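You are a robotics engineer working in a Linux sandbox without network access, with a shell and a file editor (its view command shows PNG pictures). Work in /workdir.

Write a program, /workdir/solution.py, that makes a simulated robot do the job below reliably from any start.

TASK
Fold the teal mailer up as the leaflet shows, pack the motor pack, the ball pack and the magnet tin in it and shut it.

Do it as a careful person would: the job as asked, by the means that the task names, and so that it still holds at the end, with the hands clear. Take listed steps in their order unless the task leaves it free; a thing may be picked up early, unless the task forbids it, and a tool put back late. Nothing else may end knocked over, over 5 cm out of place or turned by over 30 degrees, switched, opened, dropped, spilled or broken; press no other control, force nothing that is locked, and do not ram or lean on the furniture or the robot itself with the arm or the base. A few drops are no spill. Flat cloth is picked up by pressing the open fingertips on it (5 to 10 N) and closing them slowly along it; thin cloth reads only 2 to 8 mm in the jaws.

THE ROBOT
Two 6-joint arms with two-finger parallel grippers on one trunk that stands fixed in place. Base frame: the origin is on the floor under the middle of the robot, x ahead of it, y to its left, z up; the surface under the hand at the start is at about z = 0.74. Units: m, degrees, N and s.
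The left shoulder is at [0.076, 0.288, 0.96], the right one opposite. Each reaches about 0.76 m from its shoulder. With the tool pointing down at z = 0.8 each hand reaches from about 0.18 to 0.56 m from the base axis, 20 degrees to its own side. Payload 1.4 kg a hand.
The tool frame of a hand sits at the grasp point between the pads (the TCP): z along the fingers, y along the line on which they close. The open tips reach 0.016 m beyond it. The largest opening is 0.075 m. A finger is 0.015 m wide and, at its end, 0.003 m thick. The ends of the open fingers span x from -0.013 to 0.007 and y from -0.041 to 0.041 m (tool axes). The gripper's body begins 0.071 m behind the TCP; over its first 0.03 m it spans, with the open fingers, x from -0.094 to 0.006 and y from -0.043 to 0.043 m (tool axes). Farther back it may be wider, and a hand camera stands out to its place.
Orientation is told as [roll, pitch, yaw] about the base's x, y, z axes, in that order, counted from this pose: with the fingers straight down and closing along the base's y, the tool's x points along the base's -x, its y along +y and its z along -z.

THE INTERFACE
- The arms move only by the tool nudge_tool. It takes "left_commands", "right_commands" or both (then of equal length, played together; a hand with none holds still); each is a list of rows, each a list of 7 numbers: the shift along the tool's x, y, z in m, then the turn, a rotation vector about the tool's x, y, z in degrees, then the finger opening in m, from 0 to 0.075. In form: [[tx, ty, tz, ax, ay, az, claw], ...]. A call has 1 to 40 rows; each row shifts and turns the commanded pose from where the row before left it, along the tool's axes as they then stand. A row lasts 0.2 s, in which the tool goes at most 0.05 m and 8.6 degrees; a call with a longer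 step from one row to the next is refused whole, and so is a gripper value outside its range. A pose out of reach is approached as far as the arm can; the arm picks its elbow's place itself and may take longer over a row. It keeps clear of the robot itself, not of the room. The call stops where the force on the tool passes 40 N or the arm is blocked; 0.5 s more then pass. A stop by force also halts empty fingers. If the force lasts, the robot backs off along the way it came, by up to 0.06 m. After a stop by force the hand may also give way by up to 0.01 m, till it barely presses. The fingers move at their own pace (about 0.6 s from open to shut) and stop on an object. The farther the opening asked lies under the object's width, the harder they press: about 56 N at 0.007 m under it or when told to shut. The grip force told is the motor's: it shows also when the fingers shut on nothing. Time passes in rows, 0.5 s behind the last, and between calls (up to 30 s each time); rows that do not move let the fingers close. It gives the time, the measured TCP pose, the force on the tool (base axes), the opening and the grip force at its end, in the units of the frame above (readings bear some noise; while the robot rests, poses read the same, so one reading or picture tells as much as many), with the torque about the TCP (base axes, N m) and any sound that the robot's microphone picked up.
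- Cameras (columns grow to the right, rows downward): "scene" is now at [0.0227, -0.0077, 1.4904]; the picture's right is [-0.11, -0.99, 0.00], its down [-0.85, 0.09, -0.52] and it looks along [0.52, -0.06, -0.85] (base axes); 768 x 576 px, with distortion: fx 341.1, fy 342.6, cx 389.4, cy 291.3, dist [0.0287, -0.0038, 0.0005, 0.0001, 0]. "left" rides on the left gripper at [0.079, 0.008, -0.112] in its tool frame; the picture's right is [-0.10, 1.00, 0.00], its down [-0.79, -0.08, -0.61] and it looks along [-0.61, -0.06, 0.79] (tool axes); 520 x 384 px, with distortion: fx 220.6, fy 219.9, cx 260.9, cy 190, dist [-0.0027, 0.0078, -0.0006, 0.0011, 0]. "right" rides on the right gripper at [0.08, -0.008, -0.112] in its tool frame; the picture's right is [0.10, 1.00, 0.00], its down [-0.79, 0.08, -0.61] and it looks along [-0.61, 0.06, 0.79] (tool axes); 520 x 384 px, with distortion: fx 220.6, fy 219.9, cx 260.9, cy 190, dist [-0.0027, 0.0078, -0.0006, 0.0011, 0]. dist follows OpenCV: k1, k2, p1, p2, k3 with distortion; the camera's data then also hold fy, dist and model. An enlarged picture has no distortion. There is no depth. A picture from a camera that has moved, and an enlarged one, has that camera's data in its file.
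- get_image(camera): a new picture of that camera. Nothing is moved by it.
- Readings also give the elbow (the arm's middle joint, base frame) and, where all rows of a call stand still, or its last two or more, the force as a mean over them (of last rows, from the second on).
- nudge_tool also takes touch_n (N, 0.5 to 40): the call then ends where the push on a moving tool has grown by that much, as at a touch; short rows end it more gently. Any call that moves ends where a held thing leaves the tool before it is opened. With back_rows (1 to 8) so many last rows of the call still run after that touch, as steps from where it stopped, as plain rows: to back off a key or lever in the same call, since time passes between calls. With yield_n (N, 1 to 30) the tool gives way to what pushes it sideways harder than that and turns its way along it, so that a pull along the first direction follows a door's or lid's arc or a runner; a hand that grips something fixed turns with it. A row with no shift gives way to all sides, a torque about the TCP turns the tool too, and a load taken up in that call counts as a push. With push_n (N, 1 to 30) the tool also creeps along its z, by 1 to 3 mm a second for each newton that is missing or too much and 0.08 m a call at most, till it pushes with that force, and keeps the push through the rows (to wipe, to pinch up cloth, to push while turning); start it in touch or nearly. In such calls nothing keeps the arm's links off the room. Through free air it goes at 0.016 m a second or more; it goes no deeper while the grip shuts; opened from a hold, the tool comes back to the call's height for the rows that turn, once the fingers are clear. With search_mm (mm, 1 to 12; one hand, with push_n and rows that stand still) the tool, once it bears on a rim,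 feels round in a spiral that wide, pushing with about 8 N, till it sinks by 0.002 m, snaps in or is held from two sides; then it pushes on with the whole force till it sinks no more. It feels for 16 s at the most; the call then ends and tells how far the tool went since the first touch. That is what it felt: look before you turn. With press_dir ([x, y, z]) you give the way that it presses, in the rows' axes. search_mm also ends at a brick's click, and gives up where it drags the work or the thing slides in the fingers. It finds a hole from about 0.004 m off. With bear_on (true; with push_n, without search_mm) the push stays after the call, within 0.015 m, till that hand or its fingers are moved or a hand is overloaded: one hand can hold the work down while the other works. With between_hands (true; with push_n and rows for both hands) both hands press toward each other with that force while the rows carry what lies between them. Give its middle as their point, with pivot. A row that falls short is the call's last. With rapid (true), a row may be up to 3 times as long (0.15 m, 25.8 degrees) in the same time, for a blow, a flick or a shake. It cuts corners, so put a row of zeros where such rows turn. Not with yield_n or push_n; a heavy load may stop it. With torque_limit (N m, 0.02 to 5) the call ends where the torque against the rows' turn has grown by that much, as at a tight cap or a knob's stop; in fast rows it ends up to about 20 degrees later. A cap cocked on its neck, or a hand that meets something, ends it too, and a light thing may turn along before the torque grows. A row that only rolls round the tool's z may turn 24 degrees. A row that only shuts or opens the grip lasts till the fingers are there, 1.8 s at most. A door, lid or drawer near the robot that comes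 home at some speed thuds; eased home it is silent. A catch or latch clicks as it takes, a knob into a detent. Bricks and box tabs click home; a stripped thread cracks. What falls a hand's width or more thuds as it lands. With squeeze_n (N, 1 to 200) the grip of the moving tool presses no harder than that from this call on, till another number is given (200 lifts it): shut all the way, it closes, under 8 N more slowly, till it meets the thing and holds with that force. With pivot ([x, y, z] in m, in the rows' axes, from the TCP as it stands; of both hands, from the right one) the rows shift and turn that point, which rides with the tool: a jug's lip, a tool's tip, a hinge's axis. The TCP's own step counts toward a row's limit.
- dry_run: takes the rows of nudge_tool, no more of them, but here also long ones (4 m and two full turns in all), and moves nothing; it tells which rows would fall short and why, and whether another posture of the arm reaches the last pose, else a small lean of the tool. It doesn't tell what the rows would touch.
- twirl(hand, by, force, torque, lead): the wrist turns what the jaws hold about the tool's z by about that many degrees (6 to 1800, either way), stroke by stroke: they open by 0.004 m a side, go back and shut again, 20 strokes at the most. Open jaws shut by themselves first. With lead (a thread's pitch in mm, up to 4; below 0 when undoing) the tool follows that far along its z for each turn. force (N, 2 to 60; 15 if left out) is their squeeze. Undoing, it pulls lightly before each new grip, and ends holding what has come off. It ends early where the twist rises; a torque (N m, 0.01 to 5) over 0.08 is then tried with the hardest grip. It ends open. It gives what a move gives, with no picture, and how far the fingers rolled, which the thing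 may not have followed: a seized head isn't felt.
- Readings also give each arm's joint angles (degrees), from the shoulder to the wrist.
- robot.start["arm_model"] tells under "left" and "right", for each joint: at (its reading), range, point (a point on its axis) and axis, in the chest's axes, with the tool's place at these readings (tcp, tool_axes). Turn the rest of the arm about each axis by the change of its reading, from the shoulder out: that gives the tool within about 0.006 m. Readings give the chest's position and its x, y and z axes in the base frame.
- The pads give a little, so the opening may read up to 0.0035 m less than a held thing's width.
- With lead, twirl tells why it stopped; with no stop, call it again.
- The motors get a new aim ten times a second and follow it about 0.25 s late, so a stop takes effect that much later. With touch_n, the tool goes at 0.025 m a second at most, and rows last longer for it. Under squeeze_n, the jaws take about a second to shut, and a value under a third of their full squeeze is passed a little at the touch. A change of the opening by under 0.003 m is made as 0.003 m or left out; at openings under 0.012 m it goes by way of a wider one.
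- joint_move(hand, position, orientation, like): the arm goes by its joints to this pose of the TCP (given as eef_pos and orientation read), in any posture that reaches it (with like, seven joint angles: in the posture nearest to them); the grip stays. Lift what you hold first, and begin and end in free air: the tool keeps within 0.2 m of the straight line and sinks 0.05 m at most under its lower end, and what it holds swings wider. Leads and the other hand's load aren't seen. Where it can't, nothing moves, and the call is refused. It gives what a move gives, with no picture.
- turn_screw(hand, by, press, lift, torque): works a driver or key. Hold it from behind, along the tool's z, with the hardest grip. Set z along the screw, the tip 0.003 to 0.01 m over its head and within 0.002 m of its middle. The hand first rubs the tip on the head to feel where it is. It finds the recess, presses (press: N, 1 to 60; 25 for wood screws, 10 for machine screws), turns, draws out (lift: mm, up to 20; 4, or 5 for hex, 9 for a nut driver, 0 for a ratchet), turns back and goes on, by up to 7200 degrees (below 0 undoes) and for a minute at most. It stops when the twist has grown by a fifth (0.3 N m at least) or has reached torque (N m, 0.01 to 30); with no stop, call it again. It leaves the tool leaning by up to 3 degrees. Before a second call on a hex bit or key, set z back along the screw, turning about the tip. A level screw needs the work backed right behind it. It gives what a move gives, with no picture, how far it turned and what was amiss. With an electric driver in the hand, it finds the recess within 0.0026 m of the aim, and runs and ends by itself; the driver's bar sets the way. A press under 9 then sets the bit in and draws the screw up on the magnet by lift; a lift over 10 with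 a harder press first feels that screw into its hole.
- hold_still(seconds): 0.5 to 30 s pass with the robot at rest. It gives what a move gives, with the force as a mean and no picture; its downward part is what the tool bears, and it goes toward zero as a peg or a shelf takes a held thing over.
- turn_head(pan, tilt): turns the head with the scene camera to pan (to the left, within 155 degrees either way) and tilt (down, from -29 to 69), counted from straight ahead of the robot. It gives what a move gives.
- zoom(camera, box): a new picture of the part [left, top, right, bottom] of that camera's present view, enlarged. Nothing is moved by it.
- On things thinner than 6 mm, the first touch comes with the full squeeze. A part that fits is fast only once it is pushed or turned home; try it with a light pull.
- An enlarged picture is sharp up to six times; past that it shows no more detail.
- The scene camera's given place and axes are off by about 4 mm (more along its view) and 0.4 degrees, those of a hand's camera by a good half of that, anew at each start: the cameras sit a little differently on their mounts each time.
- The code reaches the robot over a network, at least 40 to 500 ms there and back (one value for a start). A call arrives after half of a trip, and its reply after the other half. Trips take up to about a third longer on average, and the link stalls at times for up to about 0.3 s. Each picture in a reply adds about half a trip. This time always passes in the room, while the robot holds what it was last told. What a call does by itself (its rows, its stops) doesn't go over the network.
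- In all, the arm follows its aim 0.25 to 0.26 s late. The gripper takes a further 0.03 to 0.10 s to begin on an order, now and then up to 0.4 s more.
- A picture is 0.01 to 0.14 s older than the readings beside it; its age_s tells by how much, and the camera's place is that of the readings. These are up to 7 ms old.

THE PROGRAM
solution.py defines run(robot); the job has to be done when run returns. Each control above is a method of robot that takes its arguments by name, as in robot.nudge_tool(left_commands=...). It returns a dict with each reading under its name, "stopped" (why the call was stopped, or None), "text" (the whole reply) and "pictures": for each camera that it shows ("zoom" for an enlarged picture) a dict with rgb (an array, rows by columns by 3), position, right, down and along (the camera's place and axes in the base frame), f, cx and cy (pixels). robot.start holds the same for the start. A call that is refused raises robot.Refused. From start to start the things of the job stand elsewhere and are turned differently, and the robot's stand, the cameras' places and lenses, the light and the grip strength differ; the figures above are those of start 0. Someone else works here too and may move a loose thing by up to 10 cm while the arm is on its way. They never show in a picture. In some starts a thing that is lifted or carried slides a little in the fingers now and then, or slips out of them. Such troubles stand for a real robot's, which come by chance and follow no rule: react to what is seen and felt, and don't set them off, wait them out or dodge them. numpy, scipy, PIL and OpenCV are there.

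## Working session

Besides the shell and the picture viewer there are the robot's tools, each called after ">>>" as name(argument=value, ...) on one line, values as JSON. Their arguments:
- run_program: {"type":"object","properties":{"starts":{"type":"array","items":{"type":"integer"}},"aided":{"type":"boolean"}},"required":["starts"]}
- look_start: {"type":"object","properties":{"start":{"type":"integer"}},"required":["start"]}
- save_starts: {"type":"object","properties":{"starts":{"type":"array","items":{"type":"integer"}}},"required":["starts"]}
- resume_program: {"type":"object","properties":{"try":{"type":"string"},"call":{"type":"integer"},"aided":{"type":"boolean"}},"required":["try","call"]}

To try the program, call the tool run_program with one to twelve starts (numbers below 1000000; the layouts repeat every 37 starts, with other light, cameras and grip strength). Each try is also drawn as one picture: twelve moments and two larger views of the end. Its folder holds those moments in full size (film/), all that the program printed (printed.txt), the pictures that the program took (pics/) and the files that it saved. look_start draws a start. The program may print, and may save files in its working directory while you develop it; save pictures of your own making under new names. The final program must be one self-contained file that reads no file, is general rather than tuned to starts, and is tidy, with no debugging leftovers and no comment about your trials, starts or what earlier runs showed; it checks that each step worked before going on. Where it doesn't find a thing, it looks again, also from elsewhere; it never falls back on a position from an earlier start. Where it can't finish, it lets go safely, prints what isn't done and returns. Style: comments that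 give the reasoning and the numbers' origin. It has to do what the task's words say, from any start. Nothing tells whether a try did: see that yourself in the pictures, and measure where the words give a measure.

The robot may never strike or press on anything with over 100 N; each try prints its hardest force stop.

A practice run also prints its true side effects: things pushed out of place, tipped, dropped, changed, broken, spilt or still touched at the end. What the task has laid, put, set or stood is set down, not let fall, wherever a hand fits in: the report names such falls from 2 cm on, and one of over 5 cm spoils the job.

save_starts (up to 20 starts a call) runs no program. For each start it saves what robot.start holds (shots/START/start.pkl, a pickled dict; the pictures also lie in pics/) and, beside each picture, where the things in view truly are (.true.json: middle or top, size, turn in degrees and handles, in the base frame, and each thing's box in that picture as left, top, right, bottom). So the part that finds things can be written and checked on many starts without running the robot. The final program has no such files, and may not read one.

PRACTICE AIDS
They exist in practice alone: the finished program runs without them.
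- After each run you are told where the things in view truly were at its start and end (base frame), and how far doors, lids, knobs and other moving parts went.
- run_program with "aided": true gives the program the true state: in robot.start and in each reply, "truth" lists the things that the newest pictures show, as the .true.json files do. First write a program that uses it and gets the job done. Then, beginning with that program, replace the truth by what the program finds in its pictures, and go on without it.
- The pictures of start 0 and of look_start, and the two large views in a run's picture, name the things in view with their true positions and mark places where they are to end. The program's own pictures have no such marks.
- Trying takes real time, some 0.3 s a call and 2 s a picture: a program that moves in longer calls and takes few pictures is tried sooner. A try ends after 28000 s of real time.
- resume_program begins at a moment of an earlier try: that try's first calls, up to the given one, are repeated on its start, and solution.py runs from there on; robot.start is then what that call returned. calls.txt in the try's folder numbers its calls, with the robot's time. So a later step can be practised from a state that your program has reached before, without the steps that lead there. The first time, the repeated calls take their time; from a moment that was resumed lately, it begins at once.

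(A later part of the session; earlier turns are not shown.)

>>> run_program(starts=[18,19,4,39,42,43,44,52], aided=true)

```text
start 18: the program ran to its end; ended at 796 s after 300 calls; force stops 0; side effects: none; picture: runs/076_start18/film.png
truly, at the start (base frame, m): teal mailer middle [0.463, 0.04, 0.741], turned -119.0 degrees; motor pack middle [0.37, 0.356, 0.749], turned -95.0 degrees; teal mailer inside top [0.467, 0.038, 0.743], turned -119.0 degrees; ball pack middle [0.484, 0.407, 0.748], turned -22.0 degrees; magnet tin middle [0.429, -0.231, 0.748], turned -116.0 degrees; teal mailer right inner wall middle [0.366, -0.134, 0.741], turned to 0.0 degrees (shut 90.0, open 0.0); teal mailer right wall top middle [0.383, -0.105, 0.741], turned to 0.0 degrees (shut 90.0, open 0.0); teal mailer right outer wall middle [0.4, -0.074, 0.741], turned to -0.0 degrees (shut 90.0, open 0.0); teal mailer right back ear middle [0.479, -0.105, 0.741], turned to 0.0 degrees (shut 90.0, open 0.0); teal mailer right lid wing middle [0.558, -0.139, 0.741], turned to 0.0 degrees (shut 90.0, open 0.0); teal mailer right front ear middle [0.332, -0.023, 0.741], turned to -0.0 degrees (shut 90.0, open 0.0)
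truly, at the end (base frame, m): teal mailer middle [0.386, -0.002, 0.741], turned -91.0 degrees; ball pack middle [0.384, -0.054, 0.751], turned -2.0 degrees; magnet tin middle [0.389, -0.007, 0.751], turned 80.0 degrees; teal mailer left wall top middle [0.387, 0.093, 0.805], turned to 82.2 degrees (shut 90.0, open 0.0); teal mailer right wall top middle [0.384, -0.098, 0.805], turned to 80.5 degrees (shut 90.0, open 0.0); teal mailer left outer wall middle [0.387, 0.096, 0.773], turned to 89.6 degrees (shut 90.0, open 0.0); teal mailer right outer wall middle [0.384, -0.101, 0.773], turned to 89.6 degrees (shut 90.0, open 0.0); teal mailer left inner wall middle [0.387, 0.089, 0.774], turned to 97.1 degrees (shut 90.0, open 0.0); teal mailer left front ear middle [0.356, 0.093, 0.772], turned to 89.5 degrees (shut 90.0, open 0.0); teal mailer right inner wall middle [0.384, -0.094, 0.775], turned to 98.7 degrees (shut 90.0, open 0.0); teal mailer right front ear middle [0.353, -0.097, 0.772], turned to 89.5 degrees (shut 90.0, open 0.0); teal mailer right lid wing middle [0.385, -0.09, 0.779], turned to 89.1 degrees (shut 90.0, open 0.0); teal mailer left lid wing middle [0.388, 0.084, 0.779], turned to 91.8 degrees (shut 90.0, open 0.0); teal mailer lid middle [0.386, -0.002, 0.802], turned to 91.3 degrees (shut 90.0, open 0.0); teal mailer front wall middle [0.331, -0.002, 0.773], turned to 89.2 degrees (shut 90.0, open 0.0); teal mailer tuck flap middle [0.334, -0.002, 0.772], turned to 88.3 degrees (shut 90.0, open 0.0)
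truly, parts that move: teal mailer right inner wall turns from 90 (shut) to 0 (open) degrees: 0 at the start, 0 to 113.9 on the way, 98.7 at the end; teal mailer right wall top turns from 90 (shut) to 0 (open) degrees: 0 at the start, -0.5 to 98.1 on the way, 80.5 at the end; teal mailer right outer wall turns from 90 (shut) to 0 (open) degrees: -0 at the start, -0.1 to 90.1 on the way, 89.6 at the end; teal mailer right back ear turns from 90 (shut) to 0 (open) degrees: 0 at the start, -45.2 to 145.8 on the way, 89.5 at the end; teal mailer right lid wing turns from 90 (shut) to 0 (open) degrees: 0 at the start, 0 to 149.2 on the way, 89.1 at the end; teal mailer right front ear turns from 90 (shut) to 0 (open) degrees: -0 at the start, -37.7 to 146.1 on the way, 89.5 at the end; teal mailer left front ear turns from 90 (shut) to 0 (open) degrees: -0 at the start, -37.7 to 148.4 on the way, 89.5 at the end; teal mailer left inner wall turns from 90 (shut) to 0 (open) degrees: 0 at the start, -0.1 to 107 on the way, 97.1 at the end
DONE

start 19: the program ran to its end; ended at 638 s after 271 calls; force stops 1, the hardest at 55 N; side effects: mailer front is still touched; picture: runs/076_start19/film.png
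truly, at the start (base frame, m): teal mailer middle [0.336, -0.001, 0.741], turned -78.0 degrees; motor pack middle [0.279, 0.287, 0.749], turned -99.0 degrees; teal mailer inside top [0.34, 0.0, 0.743], turned -78.0 degrees; ball pack middle [0.417, 0.238, 0.748], turned 21.0 degrees; magnet tin middle [0.353, -0.45, 0.748], turned -162.0 degrees; teal mailer right outer wall middle [0.363, -0.128, 0.741], turned to -0.0 degrees (shut 90.0, open 0.0); teal mailer right front ear middle [0.278, -0.135, 0.741], turned to -0.0 degrees (shut 90.0, open 0.0); teal mailer right wall top middle [0.37, -0.162, 0.741], turned to 0.0 degrees (shut 90.0, open 0.0); teal mailer right inner wall middle [0.377, -0.196, 0.741], turned to 0.0 degrees (shut 90.0, open 0.0); teal mailer front wall middle [0.252, -0.019, 0.741], turned to 0.0 degrees (shut 90.0, open 0.0); teal mailer right back ear middle [0.443, -0.1, 0.741], turned to 0.0 degrees (shut 90.0, open 0.0); teal mailer back wall middle [0.419, 0.017, 0.741], turned to -0.0 degrees (shut 90.0, open 0.0); teal mailer left outer wall middle [0.308, 0.126, 0.741], turned to -0.0 degrees (shut 90.0, open 0.0); teal mailer left wall top middle [0.301, 0.16, 0.741], turned to 0.0 degrees (shut 90.0, open 0.0); teal mailer left inner wall middle [0.294, 0.194, 0.741], turned to 0.0 degrees (shut 90.0, open 0.0); teal mailer left front ear middle [0.229, 0.097, 0.741], turned to -0.0 degrees (shut 90.0, open 0.0)
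truly, at the end (base frame, m): teal mailer middle [0.388, 0.005, 0.742], turned -90.0 degrees; motor pack middle [0.346, 0.386, 0.749], turned 166.0 degrees; teal mailer inside top [0.392, 0.005, 0.743], turned -90.0 degrees; ball pack middle [0.529, 0.238, 0.748], turned 30.0 degrees; teal mailer front wall middle [0.334, 0.005, 0.773], turned to 89.6 degrees (shut 90.0, open 0.0); teal mailer right front ear middle [0.357, -0.09, 0.772], turned to 88.1 degrees (shut 90.0, open 0.0); teal mailer right back ear middle [0.418, -0.092, 0.772], turned to 85.0 degrees (shut 90.0, open 0.0); teal mailer right outer wall middle [0.387, -0.125, 0.742], turned to 0.2 degrees (shut 90.0, open 0.0); teal mailer back wall middle [0.442, 0.005, 0.773], turned to 88.9 degrees (shut 90.0, open 0.0); teal mailer right wall top middle [0.387, -0.16, 0.742], turned to -0.5 degrees (shut 90.0, open 0.0); teal mailer lid middle [0.44, 0.005, 0.857], turned to 4.7 degrees (shut 90.0, open 0.0); teal mailer left front ear middle [0.358, 0.101, 0.772], turned to 89.1 degrees (shut 90.0, open 0.0); teal mailer right lid wing middle [0.439, -0.105, 0.857], turned to 0.1 degrees (shut 90.0, open 0.0); teal mailer left back ear middle [0.419, 0.101, 0.772], turned to 87.9 degrees (shut 90.0, open 0.0); teal mailer right inner wall middle [0.387, -0.194, 0.742], turned to 0.4 degrees (shut 90.0, open 0.0); teal mailer left inner wall middle [0.388, 0.114, 0.809], turned to 70.2 degrees (shut 90.0, open 0.0)
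truly, parts that move: teal mailer right outer wall turns from 90 (shut) to 0 (open) degrees: -0 at the start, -0.1 to 2.7 on the way, 0.2 at the end; teal mailer right front ear turns from 90 (shut) to 0 (open) degrees: -0 at the start, -40.2 to 148.6 on the way, 88.1 at the end; teal mailer right wall top turns from 90 (shut) to 0 (open) degrees: 0 at the start, -0.5 to 0.4 on the way, -0.5 at the end; teal mailer right inner wall turns from 90 (shut) to 0 (open) degrees: 0 at the start, 0 to 0.6 on the way, 0.4 at the end; teal mailer front wall turns from 90 (shut) to 0 (open) degrees: 0 at the start, 0 to 151.4 on the way, 89.6 at the end; teal mailer right back ear turns from 90 (shut) to 0 (open) degrees: 0 at the start, -56.2 to 143.7 on the way, 85 at the end; teal mailer back wall turns from 90 (shut) to 0 (open) degrees: -0 at the start, -0 to 155.5 on the way, 88.9 at the end; teal mailer left outer wall turns from 90 (shut) to 0 (open) degrees: -0 at the start, -0.1 to 90.3 on the way, 51.7 at the end
Trying to fold the left side: stopped in row 30 (left hand): the force on the tool passed its limit at 55 N (the readings are from after the stop); the commanded pose is now the measured one
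ecent call last):
  File "solution.py", line 1821, in run
    (exp if 'exp' in globals() else Job.work)(s); print('DONE')
    ~~~~~~~~~~~~~~~~~~~~~~~~~~~~~~~~~~~~~~~~~^^^
  File "solution.py", line 1723, in work
    raise Trouble(f'could not {name}')
<run_path>.Trouble: could not fold the left side

start 4: the program ran to its end; ended at 781 s after 306 calls; force stops 0; side effects: none; picture: runs/076_start4/film.png
truly, at the start (base frame, m): teal mailer middle [0.412, -0.024, 0.741], turned -104.0 degrees; motor pack middle [0.461, 0.246, 0.749], turned 147.0 degrees; teal mailer inside top [0.416, -0.025, 0.743], turned -104.0 degrees; ball pack middle [0.581, 0.216, 0.748], turned -151.0 degrees; magnet tin middle [0.507, -0.452, 0.748], turned -129.0 degrees; teal mailer right front ear middle [0.302, -0.119, 0.741], turned to -0.0 degrees (shut 90.0, open 0.0); teal mailer right outer wall middle [0.381, -0.15, 0.741], turned to -0.0 degrees (shut 90.0, open 0.0); teal mailer right wall top middle [0.373, -0.184, 0.741], turned to 0.0 degrees (shut 90.0, open 0.0); teal mailer right inner wall middle [0.365, -0.217, 0.741], turned to 0.0 degrees (shut 90.0, open 0.0); teal mailer left front ear middle [0.359, 0.111, 0.741], turned to -0.0 degrees (shut 90.0, open 0.0); teal mailer front wall middle [0.33, -0.004, 0.741], turned to 0.0 degrees (shut 90.0, open 0.0); teal mailer right back ear middle [0.466, -0.159, 0.741], turned to 0.0 degrees (shut 90.0, open 0.0); teal mailer left outer wall middle [0.443, 0.102, 0.741], turned to -0.0 degrees (shut 90.0, open 0.0); teal mailer back wall middle [0.495, -0.044, 0.741], turned to -0.0 degrees (shut 90.0, open 0.0); teal mailer left wall top middle [0.452, 0.136, 0.741], turned to 0.0 degrees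 (shut 90.0, open 0.0); teal mailer left inner wall middle [0.46, 0.169, 0.741], turned to 0.0 degrees (shut 90.0, open 0.0)
truly, at the end (base frame, m): teal mailer middle [0.386, 0.004, 0.741], turned -90.0 degrees; ball pack middle [0.382, -0.045, 0.751], turned -180.0 degrees; teal mailer right wall top middle [0.386, -0.091, 0.805], turned to 82.5 degrees (shut 90.0, open 0.0); teal mailer left wall top middle [0.385, 0.099, 0.805], turned to 81.9 degrees (shut 90.0, open 0.0); teal mailer right outer wall middle [0.386, -0.095, 0.773], turned to 89.6 degrees (shut 90.0, open 0.0); teal mailer left outer wall middle [0.385, 0.102, 0.773], turned to 89.6 degrees (shut 90.0, open 0.0); teal mailer right inner wall middle [0.386, -0.088, 0.774], turned to 96.8 degrees (shut 90.0, open 0.0); teal mailer right front ear middle [0.356, -0.091, 0.772], turned to 89.5 degrees (shut 90.0, open 0.0); teal mailer right lid wing middle [0.387, -0.083, 0.779], turned to 90.8 degrees (shut 90.0, open 0.0); teal mailer left front ear middle [0.354, 0.099, 0.772], turned to 89.5 degrees (shut 90.0, open 0.0); teal mailer left inner wall middle [0.385, 0.095, 0.774], turned to 97.4 degrees (shut 90.0, open 0.0); teal mailer left lid wing middle [0.386, 0.091, 0.779], turned to 89.1 degrees (shut 90.0, open 0.0); teal mailer lid middle [0.386, 0.004, 0.802], turned to 91.3 degrees (shut 90.0, open 0.0); teal mailer front wall middle [0.331, 0.003, 0.773], turned to 89.2 degrees (shut 90.0, open 0.0); teal mailer tuck flap middle [0.334, 0.004, 0.772], turned to 88.3 degrees (shut 90.0, open 0.0); teal mailer back wall middle [0.439, 0.004, 0.773], turned to 91.2 degrees (shut 90.0, open 0.0)
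truly, parts that move: teal mailer right front ear turns from 90 (shut) to 0 (open) degrees: -0 at the start, -37.9 to 149.4 on the way, 89.5 at the end; teal mailer right outer wall turns from 90 (shut) to 0 (open) degrees: -0 at the start, -0.1 to 89.8 on the way, 89.6 at the end; teal mailer right wall top turns from 90 (shut) to 0 (open) degrees: 0 at the start, -0.5 to 98.2 on the way, 82.5 at the end; teal mailer right inner wall turns from 90 (shut) to 0 (open) degrees: 0 at the start, 0 to 105.6 on the way, 96.8 at the end; teal mailer left front ear turns from 90 (shut) to 0 (open) degrees: -0 at the start, -37.9 to 153.4 on the way, 89.5 at the end; teal mailer front wall turns from 90 (shut) to 0 (open) degrees: 0 at the start, -1 to 150.8 on the way, 89.2 at the end; teal mailer right back ear turns from 90 (shut) to 0 (open) degrees: 0 at the start, -47 to 149.5 on the way, 89.5 at the end; teal mailer left outer wall turns from 90 (shut) to 0 (open) degrees: -0 at the start, -0.2 to 90 on the way, 89.6 at the end
DONE

start 39: the program ran to its end; ended at 770 s after 323 calls; force stops 0; side effects: none; picture: runs/076_start39/film.png
truly, at the start (base frame, m): teal mailer middle [0.329, 0.126, 0.741], turned -77.0 degrees; motor pack middle [0.279, 0.411, 0.749], turned 140.0 degrees; teal mailer inside top [0.333, 0.127, 0.743], turned -77.0 degrees; ball pack middle [0.371, 0.392, 0.748], turned -96.0 degrees; magnet tin middle [0.375, -0.258, 0.748], turned 42.0 degrees; teal mailer right front ear middle [0.273, -0.008, 0.741], turned to -0.0 degrees (shut 90.0, open 0.0); teal mailer left inner wall middle [0.285, 0.32, 0.741], turned to 0.0 degrees (shut 90.0, open 0.0); teal mailer left wall top middle [0.293, 0.287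, 0.741], turned to 0.0 degrees (shut 90.0, open 0.0); teal mailer left outer wall middle [0.301, 0.253, 0.741], turned to -0.0 degrees (shut 90.0, open 0.0); teal mailer front wall middle [0.246, 0.107, 0.741], turned to 0.0 degrees (shut 90.0, open 0.0); teal mailer left front ear middle [0.221, 0.223, 0.741], turned to -0.0 degrees (shut 90.0, open 0.0); teal mailer right outer wall middle [0.358, -0.001, 0.741], turned to -0.0 degrees (shut 90.0, open 0.0); teal mailer right wall top middle [0.366, -0.035, 0.741], turned to 0.0 degrees (shut 90.0, open 0.0); teal mailer right inner wall middle [0.373, -0.068, 0.741], turned to 0.0 degrees (shut 90.0, open 0.0); teal mailer left back ear middle [0.385, 0.26, 0.741], turned to 0.0 degrees (shut 90.0, open 0.0); teal mailer right back ear middle [0.437, 0.029, 0.741], turned to 0.0 degrees (shut 90.0, open 0.0)
truly, at the end (base frame, m): teal mailer middle [0.382, -0.011, 0.741], turned -92.0 degrees; ball pack middle [0.379, -0.061, 0.751], turned 177.0 degrees; teal mailer right wall top middle [0.378, -0.106, 0.805], turned to 81.2 degrees (shut 90.0, open 0.0); teal mailer left wall top middle [0.386, 0.084, 0.805], turned to 80.8 degrees (shut 90.0, open 0.0); teal mailer right outer wall middle [0.378, -0.109, 0.773], turned to 89.6 degrees (shut 90.0, open 0.0); teal mailer right front ear middle [0.348, -0.105, 0.772], turned to 89.5 degrees (shut 90.0, open 0.0); teal mailer right inner wall middle [0.379, -0.102, 0.775], turned to 98.1 degrees (shut 90.0, open 0.0); teal mailer right lid wing middle [0.38, -0.097, 0.779], turned to 91.1 degrees (shut 90.0, open 0.0); teal mailer left outer wall middle [0.386, 0.088, 0.773], turned to 89.6 degrees (shut 90.0, open 0.0); teal mailer left front ear middle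 [0.356, 0.085, 0.772], turned to 89.5 degrees (shut 90.0, open 0.0); teal mailer left inner wall middle [0.386, 0.081, 0.775], turned to 98.4 degrees (shut 90.0, open 0.0); teal mailer left lid wing middle [0.387, 0.076, 0.779], turned to 89.1 degrees (shut 90.0, open 0.0); teal mailer lid middle [0.383, -0.011, 0.802], turned to 91.4 degrees (shut 90.0, open 0.0); teal mailer front wall middle [0.328, -0.009, 0.773], turned to 89.2 degrees (shut 90.0, open 0.0); teal mailer tuck flap middle [0.331, -0.009, 0.772], turned to 88.2 degrees (shut 90.0, open 0.0); teal mailer back wall middle [0.436, -0.013, 0.773], turned to 91.2 degrees (shut 90.0, open 0.0)
truly, parts that move: teal mailer right front ear turns from 90 (shut) to 0 (open) degrees: -0 at the start, -43.3 to 150.3 on the way, 89.5 at the end; teal mailer left inner wall turns from 90 (shut) to 0 (open) degrees: 0 at the start, 0 to 111.9 on the way, 98.4 at the end; teal mailer left wall top turns from 90 (shut) to 0 (open) degrees: 0 at the start, -0.7 to 98.9 on the way, 80.8 at the end; teal mailer left outer wall turns from 90 (shut) to 0 (open) degrees: -0 at the start, -0.2 to 90.3 on the way, 89.6 at the end; teal mailer front wall turns from 90 (shut) to 0 (open) degrees: 0 at the start, 0 to 152.1 on the way, 89.2 at the end; teal mailer left front ear turns from 90 (shut) to 0 (open) degrees: -0 at the start, -43.3 to 150.9 on the way, 89.5 at the end; teal mailer right outer wall turns from 90 (shut) to 0 (open) degrees: -0 at the start, -0.1 to 89.8 on the way, 89.6 at the end; teal mailer right wall top turns from 90 (shut) to 0 (open) degrees: 0 at the start, -0.6 to 98.3 on the way, 81.2 at the end
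Trying to pack the ball pack: stopped in row 12 (left hand): the held thing left the tool; the commanded pose is now the measured one
DONE

start 42: the program ran to its end; ended at 736 s after 314 calls; force stops 0; side effects: none; picture: runs/076_start42/film.png
truly, at the start (base frame, m): teal mailer middle [0.346, -0.131, 0.741], turned -116.0 degrees; motor pack middle [0.314, 0.3, 0.749], turned -179.0 degrees; teal mailer inside top [0.35, -0.133, 0.743], turned -116.0 degrees; ball pack middle [0.446, 0.282, 0.748], turned -17.0 degrees; magnet tin middle [0.37, -0.382, 0.748], turned -37.0 degrees; teal mailer left front ear middle [0.323, 0.012, 0.741], turned to -0.0 degrees (shut 90.0, open 0.0); teal mailer left inner wall middle [0.433, 0.048, 0.741], turned to 0.0 degrees (shut 90.0, open 0.0); teal mailer left wall top middle [0.419, 0.017, 0.741], turned to 0.0 degrees (shut 90.0, open 0.0); teal mailer left outer wall middle [0.403, -0.014, 0.741], turned to -0.0 degrees (shut 90.0, open 0.0); teal mailer front wall middle [0.27, -0.094, 0.741], turned to 0.0 degrees (shut 90.0, open 0.0); teal mailer right front ear middle [0.219, -0.201, 0.741], turned to -0.0 degrees (shut 90.0, open 0.0); teal mailer right outer wall middle [0.29, -0.248, 0.741], turned to -0.0 degrees (shut 90.0, open 0.0); teal mailer right wall top middle [0.274, -0.279, 0.741], turned to 0.0 degrees (shut 90.0, open 0.0); teal mailer left back ear middle [0.474, -0.061, 0.741], turned to 0.0 degrees (shut 90.0, open 0.0); teal mailer back wall middle [0.424, -0.169, 0.741], turned to -0.0 degrees (shut 90.0, open 0.0); teal mailer right back ear middle [0.37, -0.275, 0.741], turned to 0.0 degrees (shut 90.0, open 0.0)
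truly, at the end (base frame, m): teal mailer middle [0.384, 0.003, 0.741], turned -90.0 degrees; ball pack middle [0.383, -0.048, 0.751], turned -1.0 degrees; teal mailer right wall top middle [0.385, -0.092, 0.805], turned to 82.5 degrees (shut 90.0, open 0.0); teal mailer left wall top middle [0.384, 0.098, 0.805], turned to 81.4 degrees (shut 90.0, open 0.0); teal mailer right outer wall middle [0.385, -0.096, 0.773], turned to 89.6 degrees (shut 90.0, open 0.0); teal mailer left outer wall middle [0.384, 0.101, 0.773], turned to 89.6 degrees (shut 90.0, open 0.0); teal mailer right front ear middle [0.354, -0.093, 0.772], turned to 89.5 degrees (shut 90.0, open 0.0); teal mailer right inner wall middle [0.385, -0.089, 0.774], turned to 96.7 degrees (shut 90.0, open 0.0); teal mailer right lid wing middle [0.386, -0.084, 0.779], turned to 90.4 degrees (shut 90.0, open 0.0); teal mailer left inner wall middle [0.384, 0.094, 0.775], turned to 97.8 degrees (shut 90.0, open 0.0); teal mailer left front ear middle [0.353, 0.098, 0.772], turned to 89.5 degrees (shut 90.0, open 0.0); teal mailer left lid wing middle [0.385, 0.089, 0.779], turned to 90.6 degrees (shut 90.0, open 0.0); teal mailer lid middle [0.384, 0.003, 0.802], turned to 91.3 degrees (shut 90.0, open 0.0); teal mailer front wall middle [0.33, 0.002, 0.773], turned to 89.2 degrees (shut 90.0, open 0.0); teal mailer tuck flap middle [0.333, 0.002, 0.772], turned to 88.3 degrees (shut 90.0, open 0.0); teal mailer back wall middle [0.437, 0.003, 0.773], turned to 91.2 degrees (shut 90.0, open 0.0)
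truly, parts that move: teal mailer left front ear turns from 90 (shut) to 0 (open) degrees: -0 at the start, -34 to 150.9 on the way, 89.5 at the end; teal mailer left inner wall turns from 90 (shut) to 0 (open) degrees: 0 at the start, 0 to 110.8 on the way, 97.8 at the end; teal mailer left wall top turns from 90 (shut) to 0 (open) degrees: 0 at the start, -0.7 to 98.5 on the way, 81.4 at the end; teal mailer left outer wall turns from 90 (shut) to 0 (open) degrees: -0 at the start, -0.1 to 90 on the way, 89.6 at the end; teal mailer front wall turns from 90 (shut) to 0 (open) degrees: 0 at the start, 0 to 149.9 on the way, 89.2 at the end; teal mailer right front ear turns from 90 (shut) to 0 (open) degrees: -0 at the start, -34 to 147.4 on the way, 89.5 at the end; teal mailer right outer wall turns from 90 (shut) to 0 (open) degrees: -0 at the start, -0.2 to 90.1 on the way, 89.6 at the end; teal mailer right wall top turns from 90 (shut) to 0 (open) degrees: 0 at the start, -0.5 to 98.3 on the way, 82.5 at the end
DONE

start 43: the program ran to its end; ended at 778 s after 346 calls; force stops 0; side effects: none; picture: runs/076_start43/film.png
truly, at the start (base frame, m): teal mailer middle [0.361, -0.106, 0.741], turned -83.0 degrees; motor pack middle [0.34, 0.275, 0.749], turned 1.0 degrees; teal mailer inside top [0.365, -0.105, 0.743], turned -83.0 degrees; ball pack middle [0.473, 0.265, 0.748], turned 164.0 degrees; magnet tin middle [0.396, -0.403, 0.748], turned 25.0 degrees; teal mailer right outer wall middle [0.376, -0.235, 0.741], turned to -0.0 degrees (shut 90.0, open 0.0); teal mailer right front ear middle [0.291, -0.233, 0.741], turned to -0.0 degrees (shut 90.0, open 0.0); teal mailer left inner wall middle [0.338, 0.092, 0.741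], turned to 0.0 degrees (shut 90.0, open 0.0); teal mailer right wall top middle [0.38, -0.269, 0.741], turned to 0.0 degrees (shut 90.0, open 0.0); teal mailer left wall top middle [0.342, 0.058, 0.741], turned to 0.0 degrees (shut 90.0, open 0.0); teal mailer right inner wall middle [0.384, -0.303, 0.741], turned to 0.0 degrees (shut 90.0, open 0.0); teal mailer front wall middle [0.276, -0.116, 0.741], turned to 0.0 degrees (shut 90.0, open 0.0); teal mailer right back ear middle [0.458, -0.214, 0.741], turned to 0.0 degrees (shut 90.0, open 0.0); teal mailer left outer wall middle [0.346, 0.023, 0.741], turned to -0.0 degrees (shut 90.0, open 0.0); teal mailer back wall middle [0.446, -0.096, 0.741], turned to -0.0 degrees (shut 90.0, open 0.0); teal mailer left back ear middle [0.431, 0.022, 0.741], turned to 0.0 degrees (shut 90.0, open 0.0)
truly, at the end (base frame, m): teal mailer middle [0.386, 0.0, 0.741], turned -89.0 degrees; ball pack middle [0.387, -0.05, 0.751], turned -180.0 degrees; teal mailer right wall top middle [0.387, -0.095, 0.805], turned to 80.8 degrees (shut 90.0, open 0.0); teal mailer left wall top middle [0.385, 0.096, 0.805], turned to 81.4 degrees (shut 90.0, open 0.0); teal mailer right outer wall middle [0.387, -0.098, 0.773], turned to 89.6 degrees (shut 90.0, open 0.0); teal mailer left outer wall middle [0.385, 0.099, 0.773], turned to 89.6 degrees (shut 90.0, open 0.0); teal mailer right front ear middle [0.357, -0.095, 0.772], turned to 89.5 degrees (shut 90.0, open 0.0); teal mailer right inner wall middle [0.387, -0.091, 0.775], turned to 98.4 degrees (shut 90.0, open 0.0); teal mailer right lid wing middle [0.388, -0.086, 0.779], turned to 91.1 degrees (shut 90.0, open 0.0); teal mailer left inner wall middle [0.385, 0.092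, 0.775], turned to 97.9 degrees (shut 90.0, open 0.0); teal mailer left front ear middle [0.355, 0.095, 0.772], turned to 89.5 degrees (shut 90.0, open 0.0); teal mailer left lid wing middle [0.387, 0.088, 0.779], turned to 89.5 degrees (shut 90.0, open 0.0); teal mailer lid middle [0.387, 0.0, 0.802], turned to 91.3 degrees (shut 90.0, open 0.0); teal mailer front wall middle [0.332, 0.0, 0.773], turned to 89.2 degrees (shut 90.0, open 0.0); teal mailer tuck flap middle [0.335, 0.0, 0.772], turned to 88.3 degrees (shut 90.0, open 0.0); teal mailer back wall middle [0.44, 0.001, 0.773], turned to 91.2 degrees (shut 90.0, open 0.0)
truly, parts that move: teal mailer right outer wall turns from 90 (shut) to 0 (open) degrees: -0 at the start, -0 to 90 on the way, 89.6 at the end; teal mailer right front ear turns from 90 (shut) to 0 (open) degrees: -0 at the start, -31 to 151.2 on the way, 89.5 at the end; teal mailer left inner wall turns from 90 (shut) to 0 (open) degrees: 0 at the start, 0 to 106.8 on the way, 97.9 at the end; teal mailer right wall top turns from 90 (shut) to 0 (open) degrees: 0 at the start, -0.5 to 97.8 on the way, 80.8 at the end; teal mailer left wall top turns from 90 (shut) to 0 (open) degrees: 0 at the start, -0.7 to 95.7 on the way, 81.4 at the end; teal mailer right inner wall turns from 90 (shut) to 0 (open) degrees: 0 at the start, 0 to 109.7 on the way, 98.4 at the end; teal mailer front wall turns from 90 (shut) to 0 (open) degrees: 0 at the start, -0.1 to 149.2 on the way, 89.2 at the end; teal mailer right back ear turns from 90 (shut) to 0 (open) degrees: 0 at the start, -56.8 to 148.2 on the way, 89.5 at the end
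Trying to pack the motor pack: the motor pack is not between the fingers
DONE

start 44: the program ran to its end; ended at 767 s after 320 calls; force stops 0; side effects: none; picture: runs/076_start44/film.png
truly, at the start (base frame, m): teal mailer middle [0.319, -0.038, 0.741], turned -65.0 degrees; motor pack middle [0.288, 0.257, 0.749], turned -108.0 degrees; teal mailer inside top [0.322, -0.037, 0.743], turned -65.0 degrees; ball pack middle [0.378, 0.264, 0.748], turned 63.0 degrees; magnet tin middle [0.336, -0.356, 0.748], turned 111.0 degrees; teal mailer right outer wall middle [0.373, -0.156, 0.741], turned to -0.0 degrees (shut 90.0, open 0.0); teal mailer right wall top middle [0.388, -0.188, 0.741], turned to 0.0 degrees (shut 90.0, open 0.0); teal mailer right front ear middle [0.292, -0.181, 0.741], turned to -0.0 degrees (shut 90.0, open 0.0); teal mailer right inner wall middle [0.402, -0.219, 0.741], turned to 0.0 degrees (shut 90.0, open 0.0); teal mailer right back ear middle [0.445, -0.111, 0.741], turned to 0.0 degrees (shut 90.0, open 0.0); teal mailer front wall middle [0.241, -0.074, 0.741], turned to 0.0 degrees (shut 90.0, open 0.0); teal mailer back wall middle [0.396, -0.002, 0.741], turned to -0.0 degrees (shut 90.0, open 0.0); teal mailer left inner wall middle [0.235, 0.142, 0.741], turned to 0.0 degrees (shut 90.0, open 0.0); teal mailer left wall top middle [0.249, 0.111, 0.741], turned to 0.0 degrees (shut 90.0, open 0.0); teal mailer right lid wing middle [0.519, -0.067, 0.741], turned to 0.0 degrees (shut 90.0, open 0.0); teal mailer left back ear middle [0.345, 0.105, 0.741], turned to 0.0 degrees (shut 90.0, open 0.0)
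truly, at the end (base frame, m): teal mailer middle [0.383, 0.002, 0.741], turned -91.0 degrees; ball pack middle [0.38, -0.047, 0.751], turned 0.0 degrees; teal mailer right wall top middle [0.382, -0.093, 0.805], turned to 80.8 degrees (shut 90.0, open 0.0); teal mailer left wall top middle [0.383, 0.097, 0.805], turned to 80.9 degrees (shut 90.0, open 0.0); teal mailer right outer wall middle [0.382, -0.096, 0.773], turned to 89.6 degrees (shut 90.0, open 0.0); teal mailer left outer wall middle [0.383, 0.101, 0.773], turned to 89.6 degrees (shut 90.0, open 0.0); teal mailer right inner wall middle [0.382, -0.089, 0.775], turned to 98.5 degrees (shut 90.0, open 0.0); teal mailer right lid wing middle [0.383, -0.085, 0.779], turned to 89.1 degrees (shut 90.0, open 0.0); teal mailer right front ear middle [0.351, -0.093, 0.772], turned to 89.5 degrees (shut 90.0, open 0.0); teal mailer left front ear middle [0.353, 0.097, 0.772], turned to 89.5 degrees (shut 90.0, open 0.0); teal mailer left inner wall middle [0.383, 0.093, 0.775], turned to 98.3 degrees (shut 90.0, open 0.0); teal mailer left lid wing middle [0.384, 0.089, 0.779], turned to 89.1 degrees (shut 90.0, open 0.0); teal mailer lid middle [0.383, 0.002, 0.802], turned to 91.3 degrees (shut 90.0, open 0.0); teal mailer front wall middle [0.328, 0.002, 0.773], turned to 89.2 degrees (shut 90.0, open 0.0); teal mailer tuck flap middle [0.331, 0.002, 0.772], turned to 88.2 degrees (shut 90.0, open 0.0); teal mailer back wall middle [0.436, 0.002, 0.773], turned to 91.2 degrees (shut 90.0, open 0.0)
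truly, parts that move: teal mailer right outer wall turns from 90 (shut) to 0 (open) degrees: -0 at the start, -0.1 to 90 on the way, 89.6 at the end; teal mailer right wall top turns from 90 (shut) to 0 (open) degrees: 0 at the start, -0.5 to 98.1 on the way, 80.8 at the end; teal mailer right front ear turns from 90 (shut) to 0 (open) degrees: -0 at the start, -33.1 to 150.4 on the way, 89.5 at the end; teal mailer right inner wall turns from 90 (shut) to 0 (open) degrees: 0 at the start, 0 to 111 on the way, 98.5 at the end; teal mailer right back ear turns from 90 (shut) to 0 (open) degrees: 0 at the start, -46.6 to 144.9 on the way, 89.5 at the end; teal mailer front wall turns from 90 (shut) to 0 (open) degrees: 0 at the start, -0.1 to 149.7 on the way, 89.2 at the end; teal mailer back wall turns from 90 (shut) to 0 (open) degrees: -0 at the start, -0 to 152.8 on the way, 91.2 at the end; teal mailer left inner wall turns from 90 (shut) to 0 (open) degrees: 0 at the start, 0 to 106 on the way, 98.3 at the end
DONE

start 52: the program ran to its end; ended at 822 s after 338 calls; force stops 1, the hardest at 40 N; side effects: none; picture: runs/076_start52/film.png
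truly, at the start (base frame, m): teal mailer middle [0.318, -0.01, 0.741], turned -77.0 degrees; motor pack middle [0.284, 0.374, 0.749], turned -171.0 degrees; teal mailer inside top [0.322, -0.009, 0.743], turned -77.0 degrees; ball pack middle [0.372, 0.395, 0.748], turned -21.0 degrees; magnet tin middle [0.344, -0.302, 0.748], turned -139.0 degrees; teal mailer front wall middle [0.235, -0.029, 0.741], turned to 0.0 degrees (shut 90.0, open 0.0); teal mailer left inner wall middle [0.272, 0.184, 0.741], turned to 0.0 degrees (shut 90.0, open 0.0); teal mailer left wall top middle [0.28, 0.151, 0.741], turned to 0.0 degrees (shut 90.0, open 0.0); teal mailer left back ear middle [0.373, 0.125, 0.741], turned to 0.0 degrees (shut 90.0, open 0.0); teal mailer left outer wall middle [0.288, 0.117, 0.741], turned to -0.0 degrees (shut 90.0, open 0.0); teal mailer right front ear middle [0.264, -0.145, 0.741], turned to -0.0 degrees (shut 90.0, open 0.0); teal mailer right outer wall middle [0.348, -0.136, 0.741], turned to -0.0 degrees (shut 90.0, open 0.0); teal mailer left front ear middle [0.209, 0.087, 0.741], turned to -0.0 degrees (shut 90.0, open 0.0); teal mailer left lid wing middle [0.458, 0.137, 0.741], turned to 0.0 degrees (shut 90.0, open 0.0); teal mailer back wall middle [0.402, 0.01, 0.741], turned to -0.0 degrees (shut 90.0, open 0.0); teal mailer right wall top middle [0.356, -0.17, 0.741], turned to 0.0 degrees (shut 90.0, open 0.0)
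truly, at the end (base frame, m): teal mailer middle [0.381, -0.004, 0.741], turned -91.0 degrees; ball pack middle [0.376, -0.055, 0.751], turned -1.0 degrees; teal mailer right wall top middle [0.379, -0.099, 0.805], turned to 82.8 degrees (shut 90.0, open 0.0); teal mailer left wall top middle [0.382, 0.091, 0.805], turned to 81.1 degrees (shut 90.0, open 0.0); teal mailer right outer wall middle [0.379, -0.103, 0.773], turned to 89.6 degrees (shut 90.0, open 0.0); teal mailer left outer wall middle [0.382, 0.094, 0.773], turned to 89.6 degrees (shut 90.0, open 0.0); teal mailer right front ear middle [0.348, -0.099, 0.772], turned to 89.5 degrees (shut 90.0, open 0.0); teal mailer right lid wing middle [0.38, -0.092, 0.779], turned to 89.1 degrees (shut 90.0, open 0.0); teal mailer right inner wall middle [0.379, -0.096, 0.774], turned to 96.5 degrees (shut 90.0, open 0.0); teal mailer left front ear middle [0.351, 0.091, 0.772], turned to 89.5 degrees (shut 90.0, open 0.0); teal mailer left inner wall middle [0.382, 0.087, 0.775], turned to 98.2 degrees (shut 90.0, open 0.0); teal mailer left lid wing middle [0.383, 0.083, 0.779], turned to 90.6 degrees (shut 90.0, open 0.0); teal mailer lid middle [0.381, -0.004, 0.802], turned to 91.3 degrees (shut 90.0, open 0.0); teal mailer front wall middle [0.326, -0.003, 0.773], turned to 89.2 degrees (shut 90.0, open 0.0); teal mailer tuck flap middle [0.329, -0.003, 0.772], turned to 88.3 degrees (shut 90.0, open 0.0); teal mailer back wall middle [0.434, -0.005, 0.773], turned to 91.2 degrees (shut 90.0, open 0.0)
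truly, parts that move: teal mailer front wall turns from 90 (shut) to 0 (open) degrees: 0 at the start, -0.3 to 149.9 on the way, 89.2 at the end; teal mailer left inner wall turns from 90 (shut) to 0 (open) degrees: 0 at the start, 0 to 103.8 on the way, 98.2 at the end; teal mailer left wall top turns from 90 (shut) to 0 (open) degrees: 0 at the start, -0.7 to 98 on the way, 81.1 at the end; teal mailer left back ear turns from 90 (shut) to 0 (open) degrees: 0 at the start, -58.9 to 145.3 on the way, 89.5 at the end; teal mailer left outer wall turns from 90 (shut) to 0 (open) degrees: -0 at the start, -0.1 to 89.8 on the way, 89.6 at the end; teal mailer right front ear turns from 90 (shut) to 0 (open) degrees: -0 at the start, -34.1 to 152.4 on the way, 89.5 at the end; teal mailer right outer wall turns from 90 (shut) to 0 (open) degrees: -0 at the start, -0.1 to 90 on the way, 89.6 at the end; teal mailer left front ear turns from 90 (shut) to 0 (open) degrees: -0 at the start, -34.1 to 152.7 on the way, 89.5 at the end
Trying to raise the bottom: stopped in row 18 (right hand): the force on the tool passed its limit at 40 N (the readings are from after the stop); the commanded pose is now the measured one
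DONE
```

```bash
cd /workdir; dev/sm 076
```

```text
== 076_start18
Cal0 CleTab40 LayMaiStr52 LayMaiStr60 LayMaiStr67 RaiBot73 Fro82 StaBac93 StaFro104 SetMaiPla110 RigBacEar117 RigBacEar121 RigFroEar125 LefBacEar129 LefBacEar142 LefFroEar146 StrBac150 LefSid163 cc RigSid182 cc FinThi203 Mot213 Bal226 MagTin239 {moto [-50.   5.] 1 m1.9 ball [51.  6.] 1 m3.6 magn [4. 3.] 1 m0.4} RigWin252 LefWin262 CreTuc276 ShuLid284 [TK 38/49] Non300 
   END #300 real 623 s
== 076_start19
Cal0 CleTab40 CleTab52 LayMaiStr64 LayMaiStr72 RaiBot80 RaiBot89 Fro96 StaBac107 [F 77/69] StaFro118 SetMaiPla124 RigBacEar131 RigBacEar135 RigFroEar139 LefBacEar143 LefBacEar156 LefFroEar160 StrBac164 LefSid177 [LI 99/67] StrBac201 LefSid214 LefSid235 
   !! 236 stopped in row 30 (left hand): the force on the tool passed its limit at 55 N (the readings are from after the stop); the commanded pose is now the measured one
   PRINT Trying to fold the left side: stopped in row 30 (left hand): the force on the tool passed its limit at 55 N (the readings are from after the stop); the commanded po
 TakSto236 [LT 45/38] LefSid252 [LT 45/38] LefSid271 
   PRINT ecent call last):
   END #271 real 517 s
== 076_start39
Cal0 CleTab40 LayMaiStr52 LayMaiStr60 RaiBot67 RaiBot76 Fro83 StaBac94 StaFro105 SetMaiPla111 RigBacEar118 RigBacEar122 RigFroEar126 LefBacEar130 LefBacEar143 LefFroEar147 StrBac151 LefSid164 cc RigSid187 
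   !! 198 the right forearm leant on something, up to 5 N
 cc FinThi208 Mot218 Bal231 
   !! 236 stopped in row 12 (left hand): the held thing left the tool; the commanded pose is now the measured one
   PRINT Trying to pack the ball pack: stopped in row 12 (left hand): the held thing left the tool; the commanded pose is now the measured one
 TakSto236 Bal249 MagTin262 {moto [-51.   3.] 1 m2.3 ball [49.  5.] 1 m3.9 magn [-2. -1.] 1 m0.2} RigWin275 LefWin285 CreTuc299 ShuLid307 Non323 
   END #323 real 629 s
== 076_start4
Cal0 CleTab40 LayMaiStr52 LayMaiStr60 RaiBot67 Fro76 StaBac87 StaFro98 RigBacEar104 RigBacEar115 RigFroEar119 LefBacEar123 LefBacEar136 LefFroEar140 StrBac144 LefSid157 cc RigSid176 cc FinThi197 Mot207 Bal220 Bal232 MagTin245 {moto [-51.   2.] -1 m2.8 ball [48.  5.] 1 m4.8 magn [-1. -1.] 1 m0.3} RigWin258 LefWin268 CreTuc282 ShuLid290 Non306 
   END #306 real 629 s
== 076_start42
Cal0 CleTab40 CleTab52 LayMaiStr64 LayMaiStr72 RaiBot80 RaiBot89 Fro96 StaBac107 StaFro118 RigBacEar124 RigBacEar135 RigFroEar139 LefBacEar143 LefBacEar156 LefFroEar160 StrBac164 LefSid177 cc RigSid196 cc FinThi217 Mot227 Bal240 MagTin253 {moto [-50.   1.] -2 m2.6 ball [49.  5.] -1 m3.6 magn [ 1. -1.] -2 m0.4} RigWin266 LefWin276 CreTuc290 ShuLid298 [TK 38/48] Non314 
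   END #314 real 600 s
== 076_start43
Cal0 CleTab40 CleTab52 LayMaiStr64 LayMaiStr72 RaiBot79 RaiBot88 Fro95 StaBac106 StaFro117 RigBacEar123 RigBacEar134 RigFroEar138 LefBacEar142 LefBacEar155 LefFroEar159 StrBac163 LefSid176 cc RigSid199 cc FinThi220 Mot230 
   PRINT Trying to pack the motor pack: the motor pack is not between the fingers
 TakSto234 Mot247 Mot259 Bal272 MagTin285 {moto [-50.   2.] -1 m3.0 ball [50.  6.] 2 m3.5 magn [-1. -2.] -1 m0.3} RigWin298 LefWin308 CreTuc322 ShuLid330 Non346 
   END #346 real 644 s
== 076_start44
Cal0 CleTab40 CleTab52 LayMaiStr64 LayMaiStr72 LayMaiStr79 RaiBot86 RaiBot95 Fro102 StaBac113 StaFro124 SetMaiPla130 RigBacEar137 RigBacEar141 RigFroEar145 LefBacEar149 LefBacEar162 LefFroEar166 StrBac170 LefSid183 cc RigSid202 cc FinThi223 Mot233 Bal246 MagTin259 {moto [-51.   2.] -1 m2.3 ball [48.  5.] 1 m3.8 magn [ 1. -3.] 2 m0.4} RigWin272 LefWin282 CreTuc296 ShuLid304 Non320 
   END #320 real 626 s
== 076_start52
Cal0 CleTab40 LayMaiStr52 LayMaiStr60 RaiBot66 
   !! 70 stopped in row 18 (right hand): the force on the tool passed its limit at 40 N (the readings are from after the stop); the commanded pose is now the measured one
   PRINT Trying to raise the bottom: stopped in row 18 (right hand): the force on the tool passed its limit at 40 N (the readings are from after the stop); the commanded pos
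 TakSto70 RaiBot88 RaiBot97 Fro104 StaBac115 [F 75/67] StaFro126 SetMaiPla132 RigBacEar139 RigBacEar143 RigFroEar147 LefBacEar151 LefBacEar164 LefFroEar168 StrBac172 LefSid185 cc RigSid204 
   !! 218 stopped in row 6 (right hand): the held thing left the tool; the commanded pose is now the measured one
 cc FinThi228 Mot239 Mot251 Bal264 MagTin277 {moto [-50.   3.] 0 m2.4 ball [50.  5.] 1 m4.4 magn [ 0. -2.] -4 m0.3} RigWin290 LefWin300 CreTuc314 ShuLid322 [TK 38/48] Non338 
   END #338 real 676 s
```

```bash
cd /workdir; W=200 dev/lg 076_start19 | sed -n '/STEP fold the left back/,/STEP take/p' | grep -v "swing\|let_go\|press_on" | cut -c1-190
```

```text
STEP fold the left back ear in #143 t=344
  ~426/478 #148 box [384.7 -3.2 -0.4] true-est [-2.7 7.2 0.4] tilt 0 F 88 B 83 LFE -20 LBE -30 RFE 89 RBE 86
hold_front:1101 #149 | r [34 -55 29] e[0.3 0.1 -0.7] f[1 0 2] g2.2
hold_front:1105 #150 | r [35 -55 29] e[1. -0.2 -0.5] f[0 0 0] g2.2
hold_front:1108 #151 | r [37 -55 26] e[3.1 -0.7 -3.4] f[0 0 -11] g2.2
  ~337/397 #152 box [386. -0.1 -0. ] true-est [-3. 7.1 1. ] tilt 0 F 89 B 84 LFE -19 LBE -30 RFE 89 RBE 86
  ~309/365 #156 box [385.9 -0.1 0.1] true-est [-2.9 7.1 0.9] tilt 0 F 89 B 87 LFE -19 LBE 63 RFE 89 RBE 86
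STEP fold the left back ear in #156 t=372
  ~322/374 #160 box [386. -0.2 -0. ] true-est [-3. 7.2 1. ] tilt 0 F 89 B 81 LFE -20 LBE 88 RFE 89 RBE 87
STEP fold the left front ear in #160 t=393
  ~317/374 #164 box [386. -0.3 0. ] true-est [-3. 7.3 1. ] tilt 0 F 89 B 81 LFE 90 LBE 88 RFE 89 RBE 87
STEP straighten the back wall #164 t=414
straighten_back:1354 #169 | l [270 -10 192] e[-0.3 0.1 1.5] f[-1 0 -3]
  ~410/467 #172 box [385.3 -0.2 0.1] true-est [-2.3 7.2 0.9] tilt 0 F 89 B 81 LFE 90 LBE 88 RFE 89 RBE 86
straighten_back:1360 #173 | l [15 16 197] e[0.4 5.5 0.7] f[0 -1 0]
straighten_back:1362 #175 | l [197 77 239] e[1.9 2.7 1.6] f[-1 1 -1]
straighten_back:1363 #176 | l [271 -9 191] e[0.5 1.4 1.4] f[0 0 -2]
  ~393/445 #177 box [385.1 -0.1 0.1] true-est [-2.1 7.1 0.9] tilt 0 F 89 B 92 LFE 90 LBE 89 RFE 89 RBE 86
STEP fold the left side #177 t=452
  ~403/458 #180 box [385. 0.2 0.1] true-est [-2. 6.8 0.9] tilt 0 F 89 B 92 LID 3 LFE 90 LBE 89 RFE 89 RBE 86
hold_front:1101 #181 | r [34 -56 30] e[-0.2 -1.3 0.3] f[0 0 -1] g2.2
hold_front:1105 #182 | r [34 -56 30] e[-0.5 -1.3 -0. ] f[1 0 0] g2.2
hold_front:1108 #183 | r [36 -56 27] e[1.8 -1.6 -2.5] f[-1 0 -12] g2.2
  ~303/357 #184 box [385.4 0.3 0.1] true-est [-2.4 6.7 0.9] tilt 0 F 89 B 92 LFE 90 LBE 89 RFE 89 RBE 86
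get_under:1346 #185 | r [41 -58 43] e[2.3 -1.6 -2.5] f[1 0 2] g2.2 | l [250 -5 92] e[0.1 1. 1.9] f[-3 0 -2]
get_under:1347 #186 | l [215 -5 3] e[1.6 0.6 -1.1] f[0 1 0]
get_under:1348 #187 | r [39 -58 27] e[3.3 -2.3 -2.5] f[-3 0 -16] g2.2
roll_side:1378 #188 | l [77 -6 39] e[-4.1 -0.2 2. ] f[1 3 -8] g37.8
fold_side:1385 #189 | l [83 -2 21] e[-4.3 3.8 2.8] f[1 1 -3] g26.5
fold_side:1387 #190 | l [90 -2 21] e[-4.7 3.8 2.7] f[0 0 -2] g8.4
fold_side:1389 #191 | l [90 -2 21] e[-4.7 3.8 2.6] f[1 0 -2] g8.9
fold_side:1390 #192 | l [91 -3 12] e[-4.1 3.1 2.4] f[1 3 -17] g9.2
fold_side:1391 #193 | l [91 -5 17] e[-3.6 1.2 1.1] f[1 1 -1] g26.2
fold_side:1387 #194 | l [90 -6 18] e[-4.4 0.3 0.2] f[1 0 1] g8.4
fold_side:1389 #195 | l [91 -6 18] e[-3.8 -0.4 0.1] f[1 0 0] g8.9
fold_side:1390 #196 | l [92 -6 8] e[-2.9 -0.4 1.1] f[1 3 -18] g9.5
fold_side:1391 #197 | l [91 -6 17] e[-3.4 0.5 1. ] f[1 1 -2] g26.2
fold_side:1394 #198 | l [94 -49 83] e[-1.3 0.2 0.1] f[0 0 0] g26.2
fold_side:1395 #199 | l [270 -9 192] e[-0.1 1.5 2.4] f[-1 -1 -4]
  ~259/354 #200 box [384.6 -3.3 -0.2] true-est [-2.6 7.3 1.2] tilt 0 F 88 B 81 LW 3 LO 50 LT 80 LI 99(67!) RFE 89 RBE 86
  ~286/352 #201 box [384.4 -3.5 -0.1] true-est [-2.4 7.5 1.1] tilt 0 F 89 B 81 LW 4 LO 51 LT 43 LI 63(67!) RFE 89 RBE 86
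STEP straighten the back wall #201 t=497
straighten_back:1354 #206 | l [271 -10 190] e[0.5 0.3 0.3] f[0 0 -1]
  ~377/426 #209 box [382.5 -3.9 -0.1] true-est [-2.5 6.9 1.1] tilt 0 F 89 B 81 LW 5 LO 51 LT 43(39!) LI 63(67!) RFE 89 RBE 86
straighten_back:1360 #210 | l [14 17 198] e[-1.2 6.2 1.2] f[0 -2 0]
straighten_back:1362 #212 | l [197 75 237] e[1.5 1.8 -0.7] f[0 0 1]
straighten_back:1363 #213 | l [271 -9 190] e[0.6 1. 0.3] f[0 0 -1]
  ~335/402 #214 box [382.6 -3.9 -0.1] true-est [-2.6 6.9 1.1] tilt 0 F 89 B 93 LID 3 TK 3 LW 4 LO 50 LT 43(39!) LI 63(69!) RFE 89 RBE 86
STEP fold the left side #214 t=535
  ~362/412 #217 box [382.5 -4. -0.1] true-est [-2.5 7. 1.1] tilt 0 F 89 B 91 LID 5 LW 4 LO 50 LT 44(39!) LI 64(69!) RFE 89 RBE 86
hold_front:1101 #218 | r [35 -55 30] e[1.4 -0.4 0.2] f[-3 0 -4] g2.2
hold_front:1105 #219 | r [35 -56 30] e[0.9 -1.6 -0.1] f[-2 0 -2] g2.2
hold_front:1108 #220 | r [36 -55 27] e[2.3 -1. -2. ] f[-3 0 -14] g2.4
  ~273/315 #221 box [385.6 1.2 0. ] true-est [-2.6 6.8 1. ] tilt 0 F 90 B 90 LID 6 LW 4 LO 50 LT 44 LI 64 RFE 89 RBE 86
roll_side:1378 #222 | l [81 -8 36] e[-0.3 -2.2 -0.3] f[0 2 -5] g35.4
fold_side:1385 #223 | l [85 -4 20] e[-1.8 1.6 1.9] f[0 1 -4] g26.7
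fold_side:1387 #224 | l [92 -4 19] e[-3.1 1.7 1.2] f[1 1 -2] g8.4
fold_side:1389 #225 | l [92 -4 19] e[-3.2 1.6 1.4] f[1 1 -2] g8.9
fold_side:1390 #226 | l [91 -4 13] e[-3.5 1.6 2.8] f[0 4 -21] g9.2
fold_side:1391 #227 | l [92 -3 18] e[-2.7 2.9 1.7] f[0 -1 0] g26.2
fold_side:1387 #228 | l [92 -5 18] e[-2.7 0.9 -0.4] f[0 -1 3] g8.4
fold_side:1389 #229 | l [92 -6 18] e[-2.4 0.4 0. ] f[0 0 1] g8.9
fold_side:1390 #230 | l [93 -6 8] e[-1.5 0.4 1.4] f[0 3 -18] g9.2
fold_side:1391 #231 | l [90 -4 16] e[-4.7 1.6 0.3] f[1 -2 3] g26.2
fold_side:1394 #232 | l [93 -51 83] e[-2. -1.3 -0.6] f[0 0 1] g26.2
fold_side:1395 #233 | l [269 -9 190] e[-1. 0.8 -0.4] f[0 0 1]
  ~254/336 #234 box [387.6 -0.9 -0.8] true-est [-2.6 6.9 0.8] tilt 0 F 89 B 89 LID 6 LW 5 LO 51 LT 80 LI 99 RFE 89 RBE 86
  ~257/335 #235 box [387.5 -1. -0.8] true-est [-2.5 7. 0.8] tilt 0 F 89 B 89 LID 6 LW 5 LO 51 LT 42 LI 62 RFE 89 RBE 86
STEP fold the left side #235 t=573
   !! 236 stopped in row 30 (left hand): the force on the tool passed its limit at 55 N (the readings are from after the stop); the commanded pose is now the measured one
roll_side:1378 #236 | l [91 9 65] e[0. 0. 0.] f[0 0 0] g49.4
PRINT Trying to fold the left side: stopped in row 30 (left hand): the force on the tool passed its limit at 55 N (the readings are from after the stop); the commanded pose is now the measur
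STEP take stock #236 t=582
```

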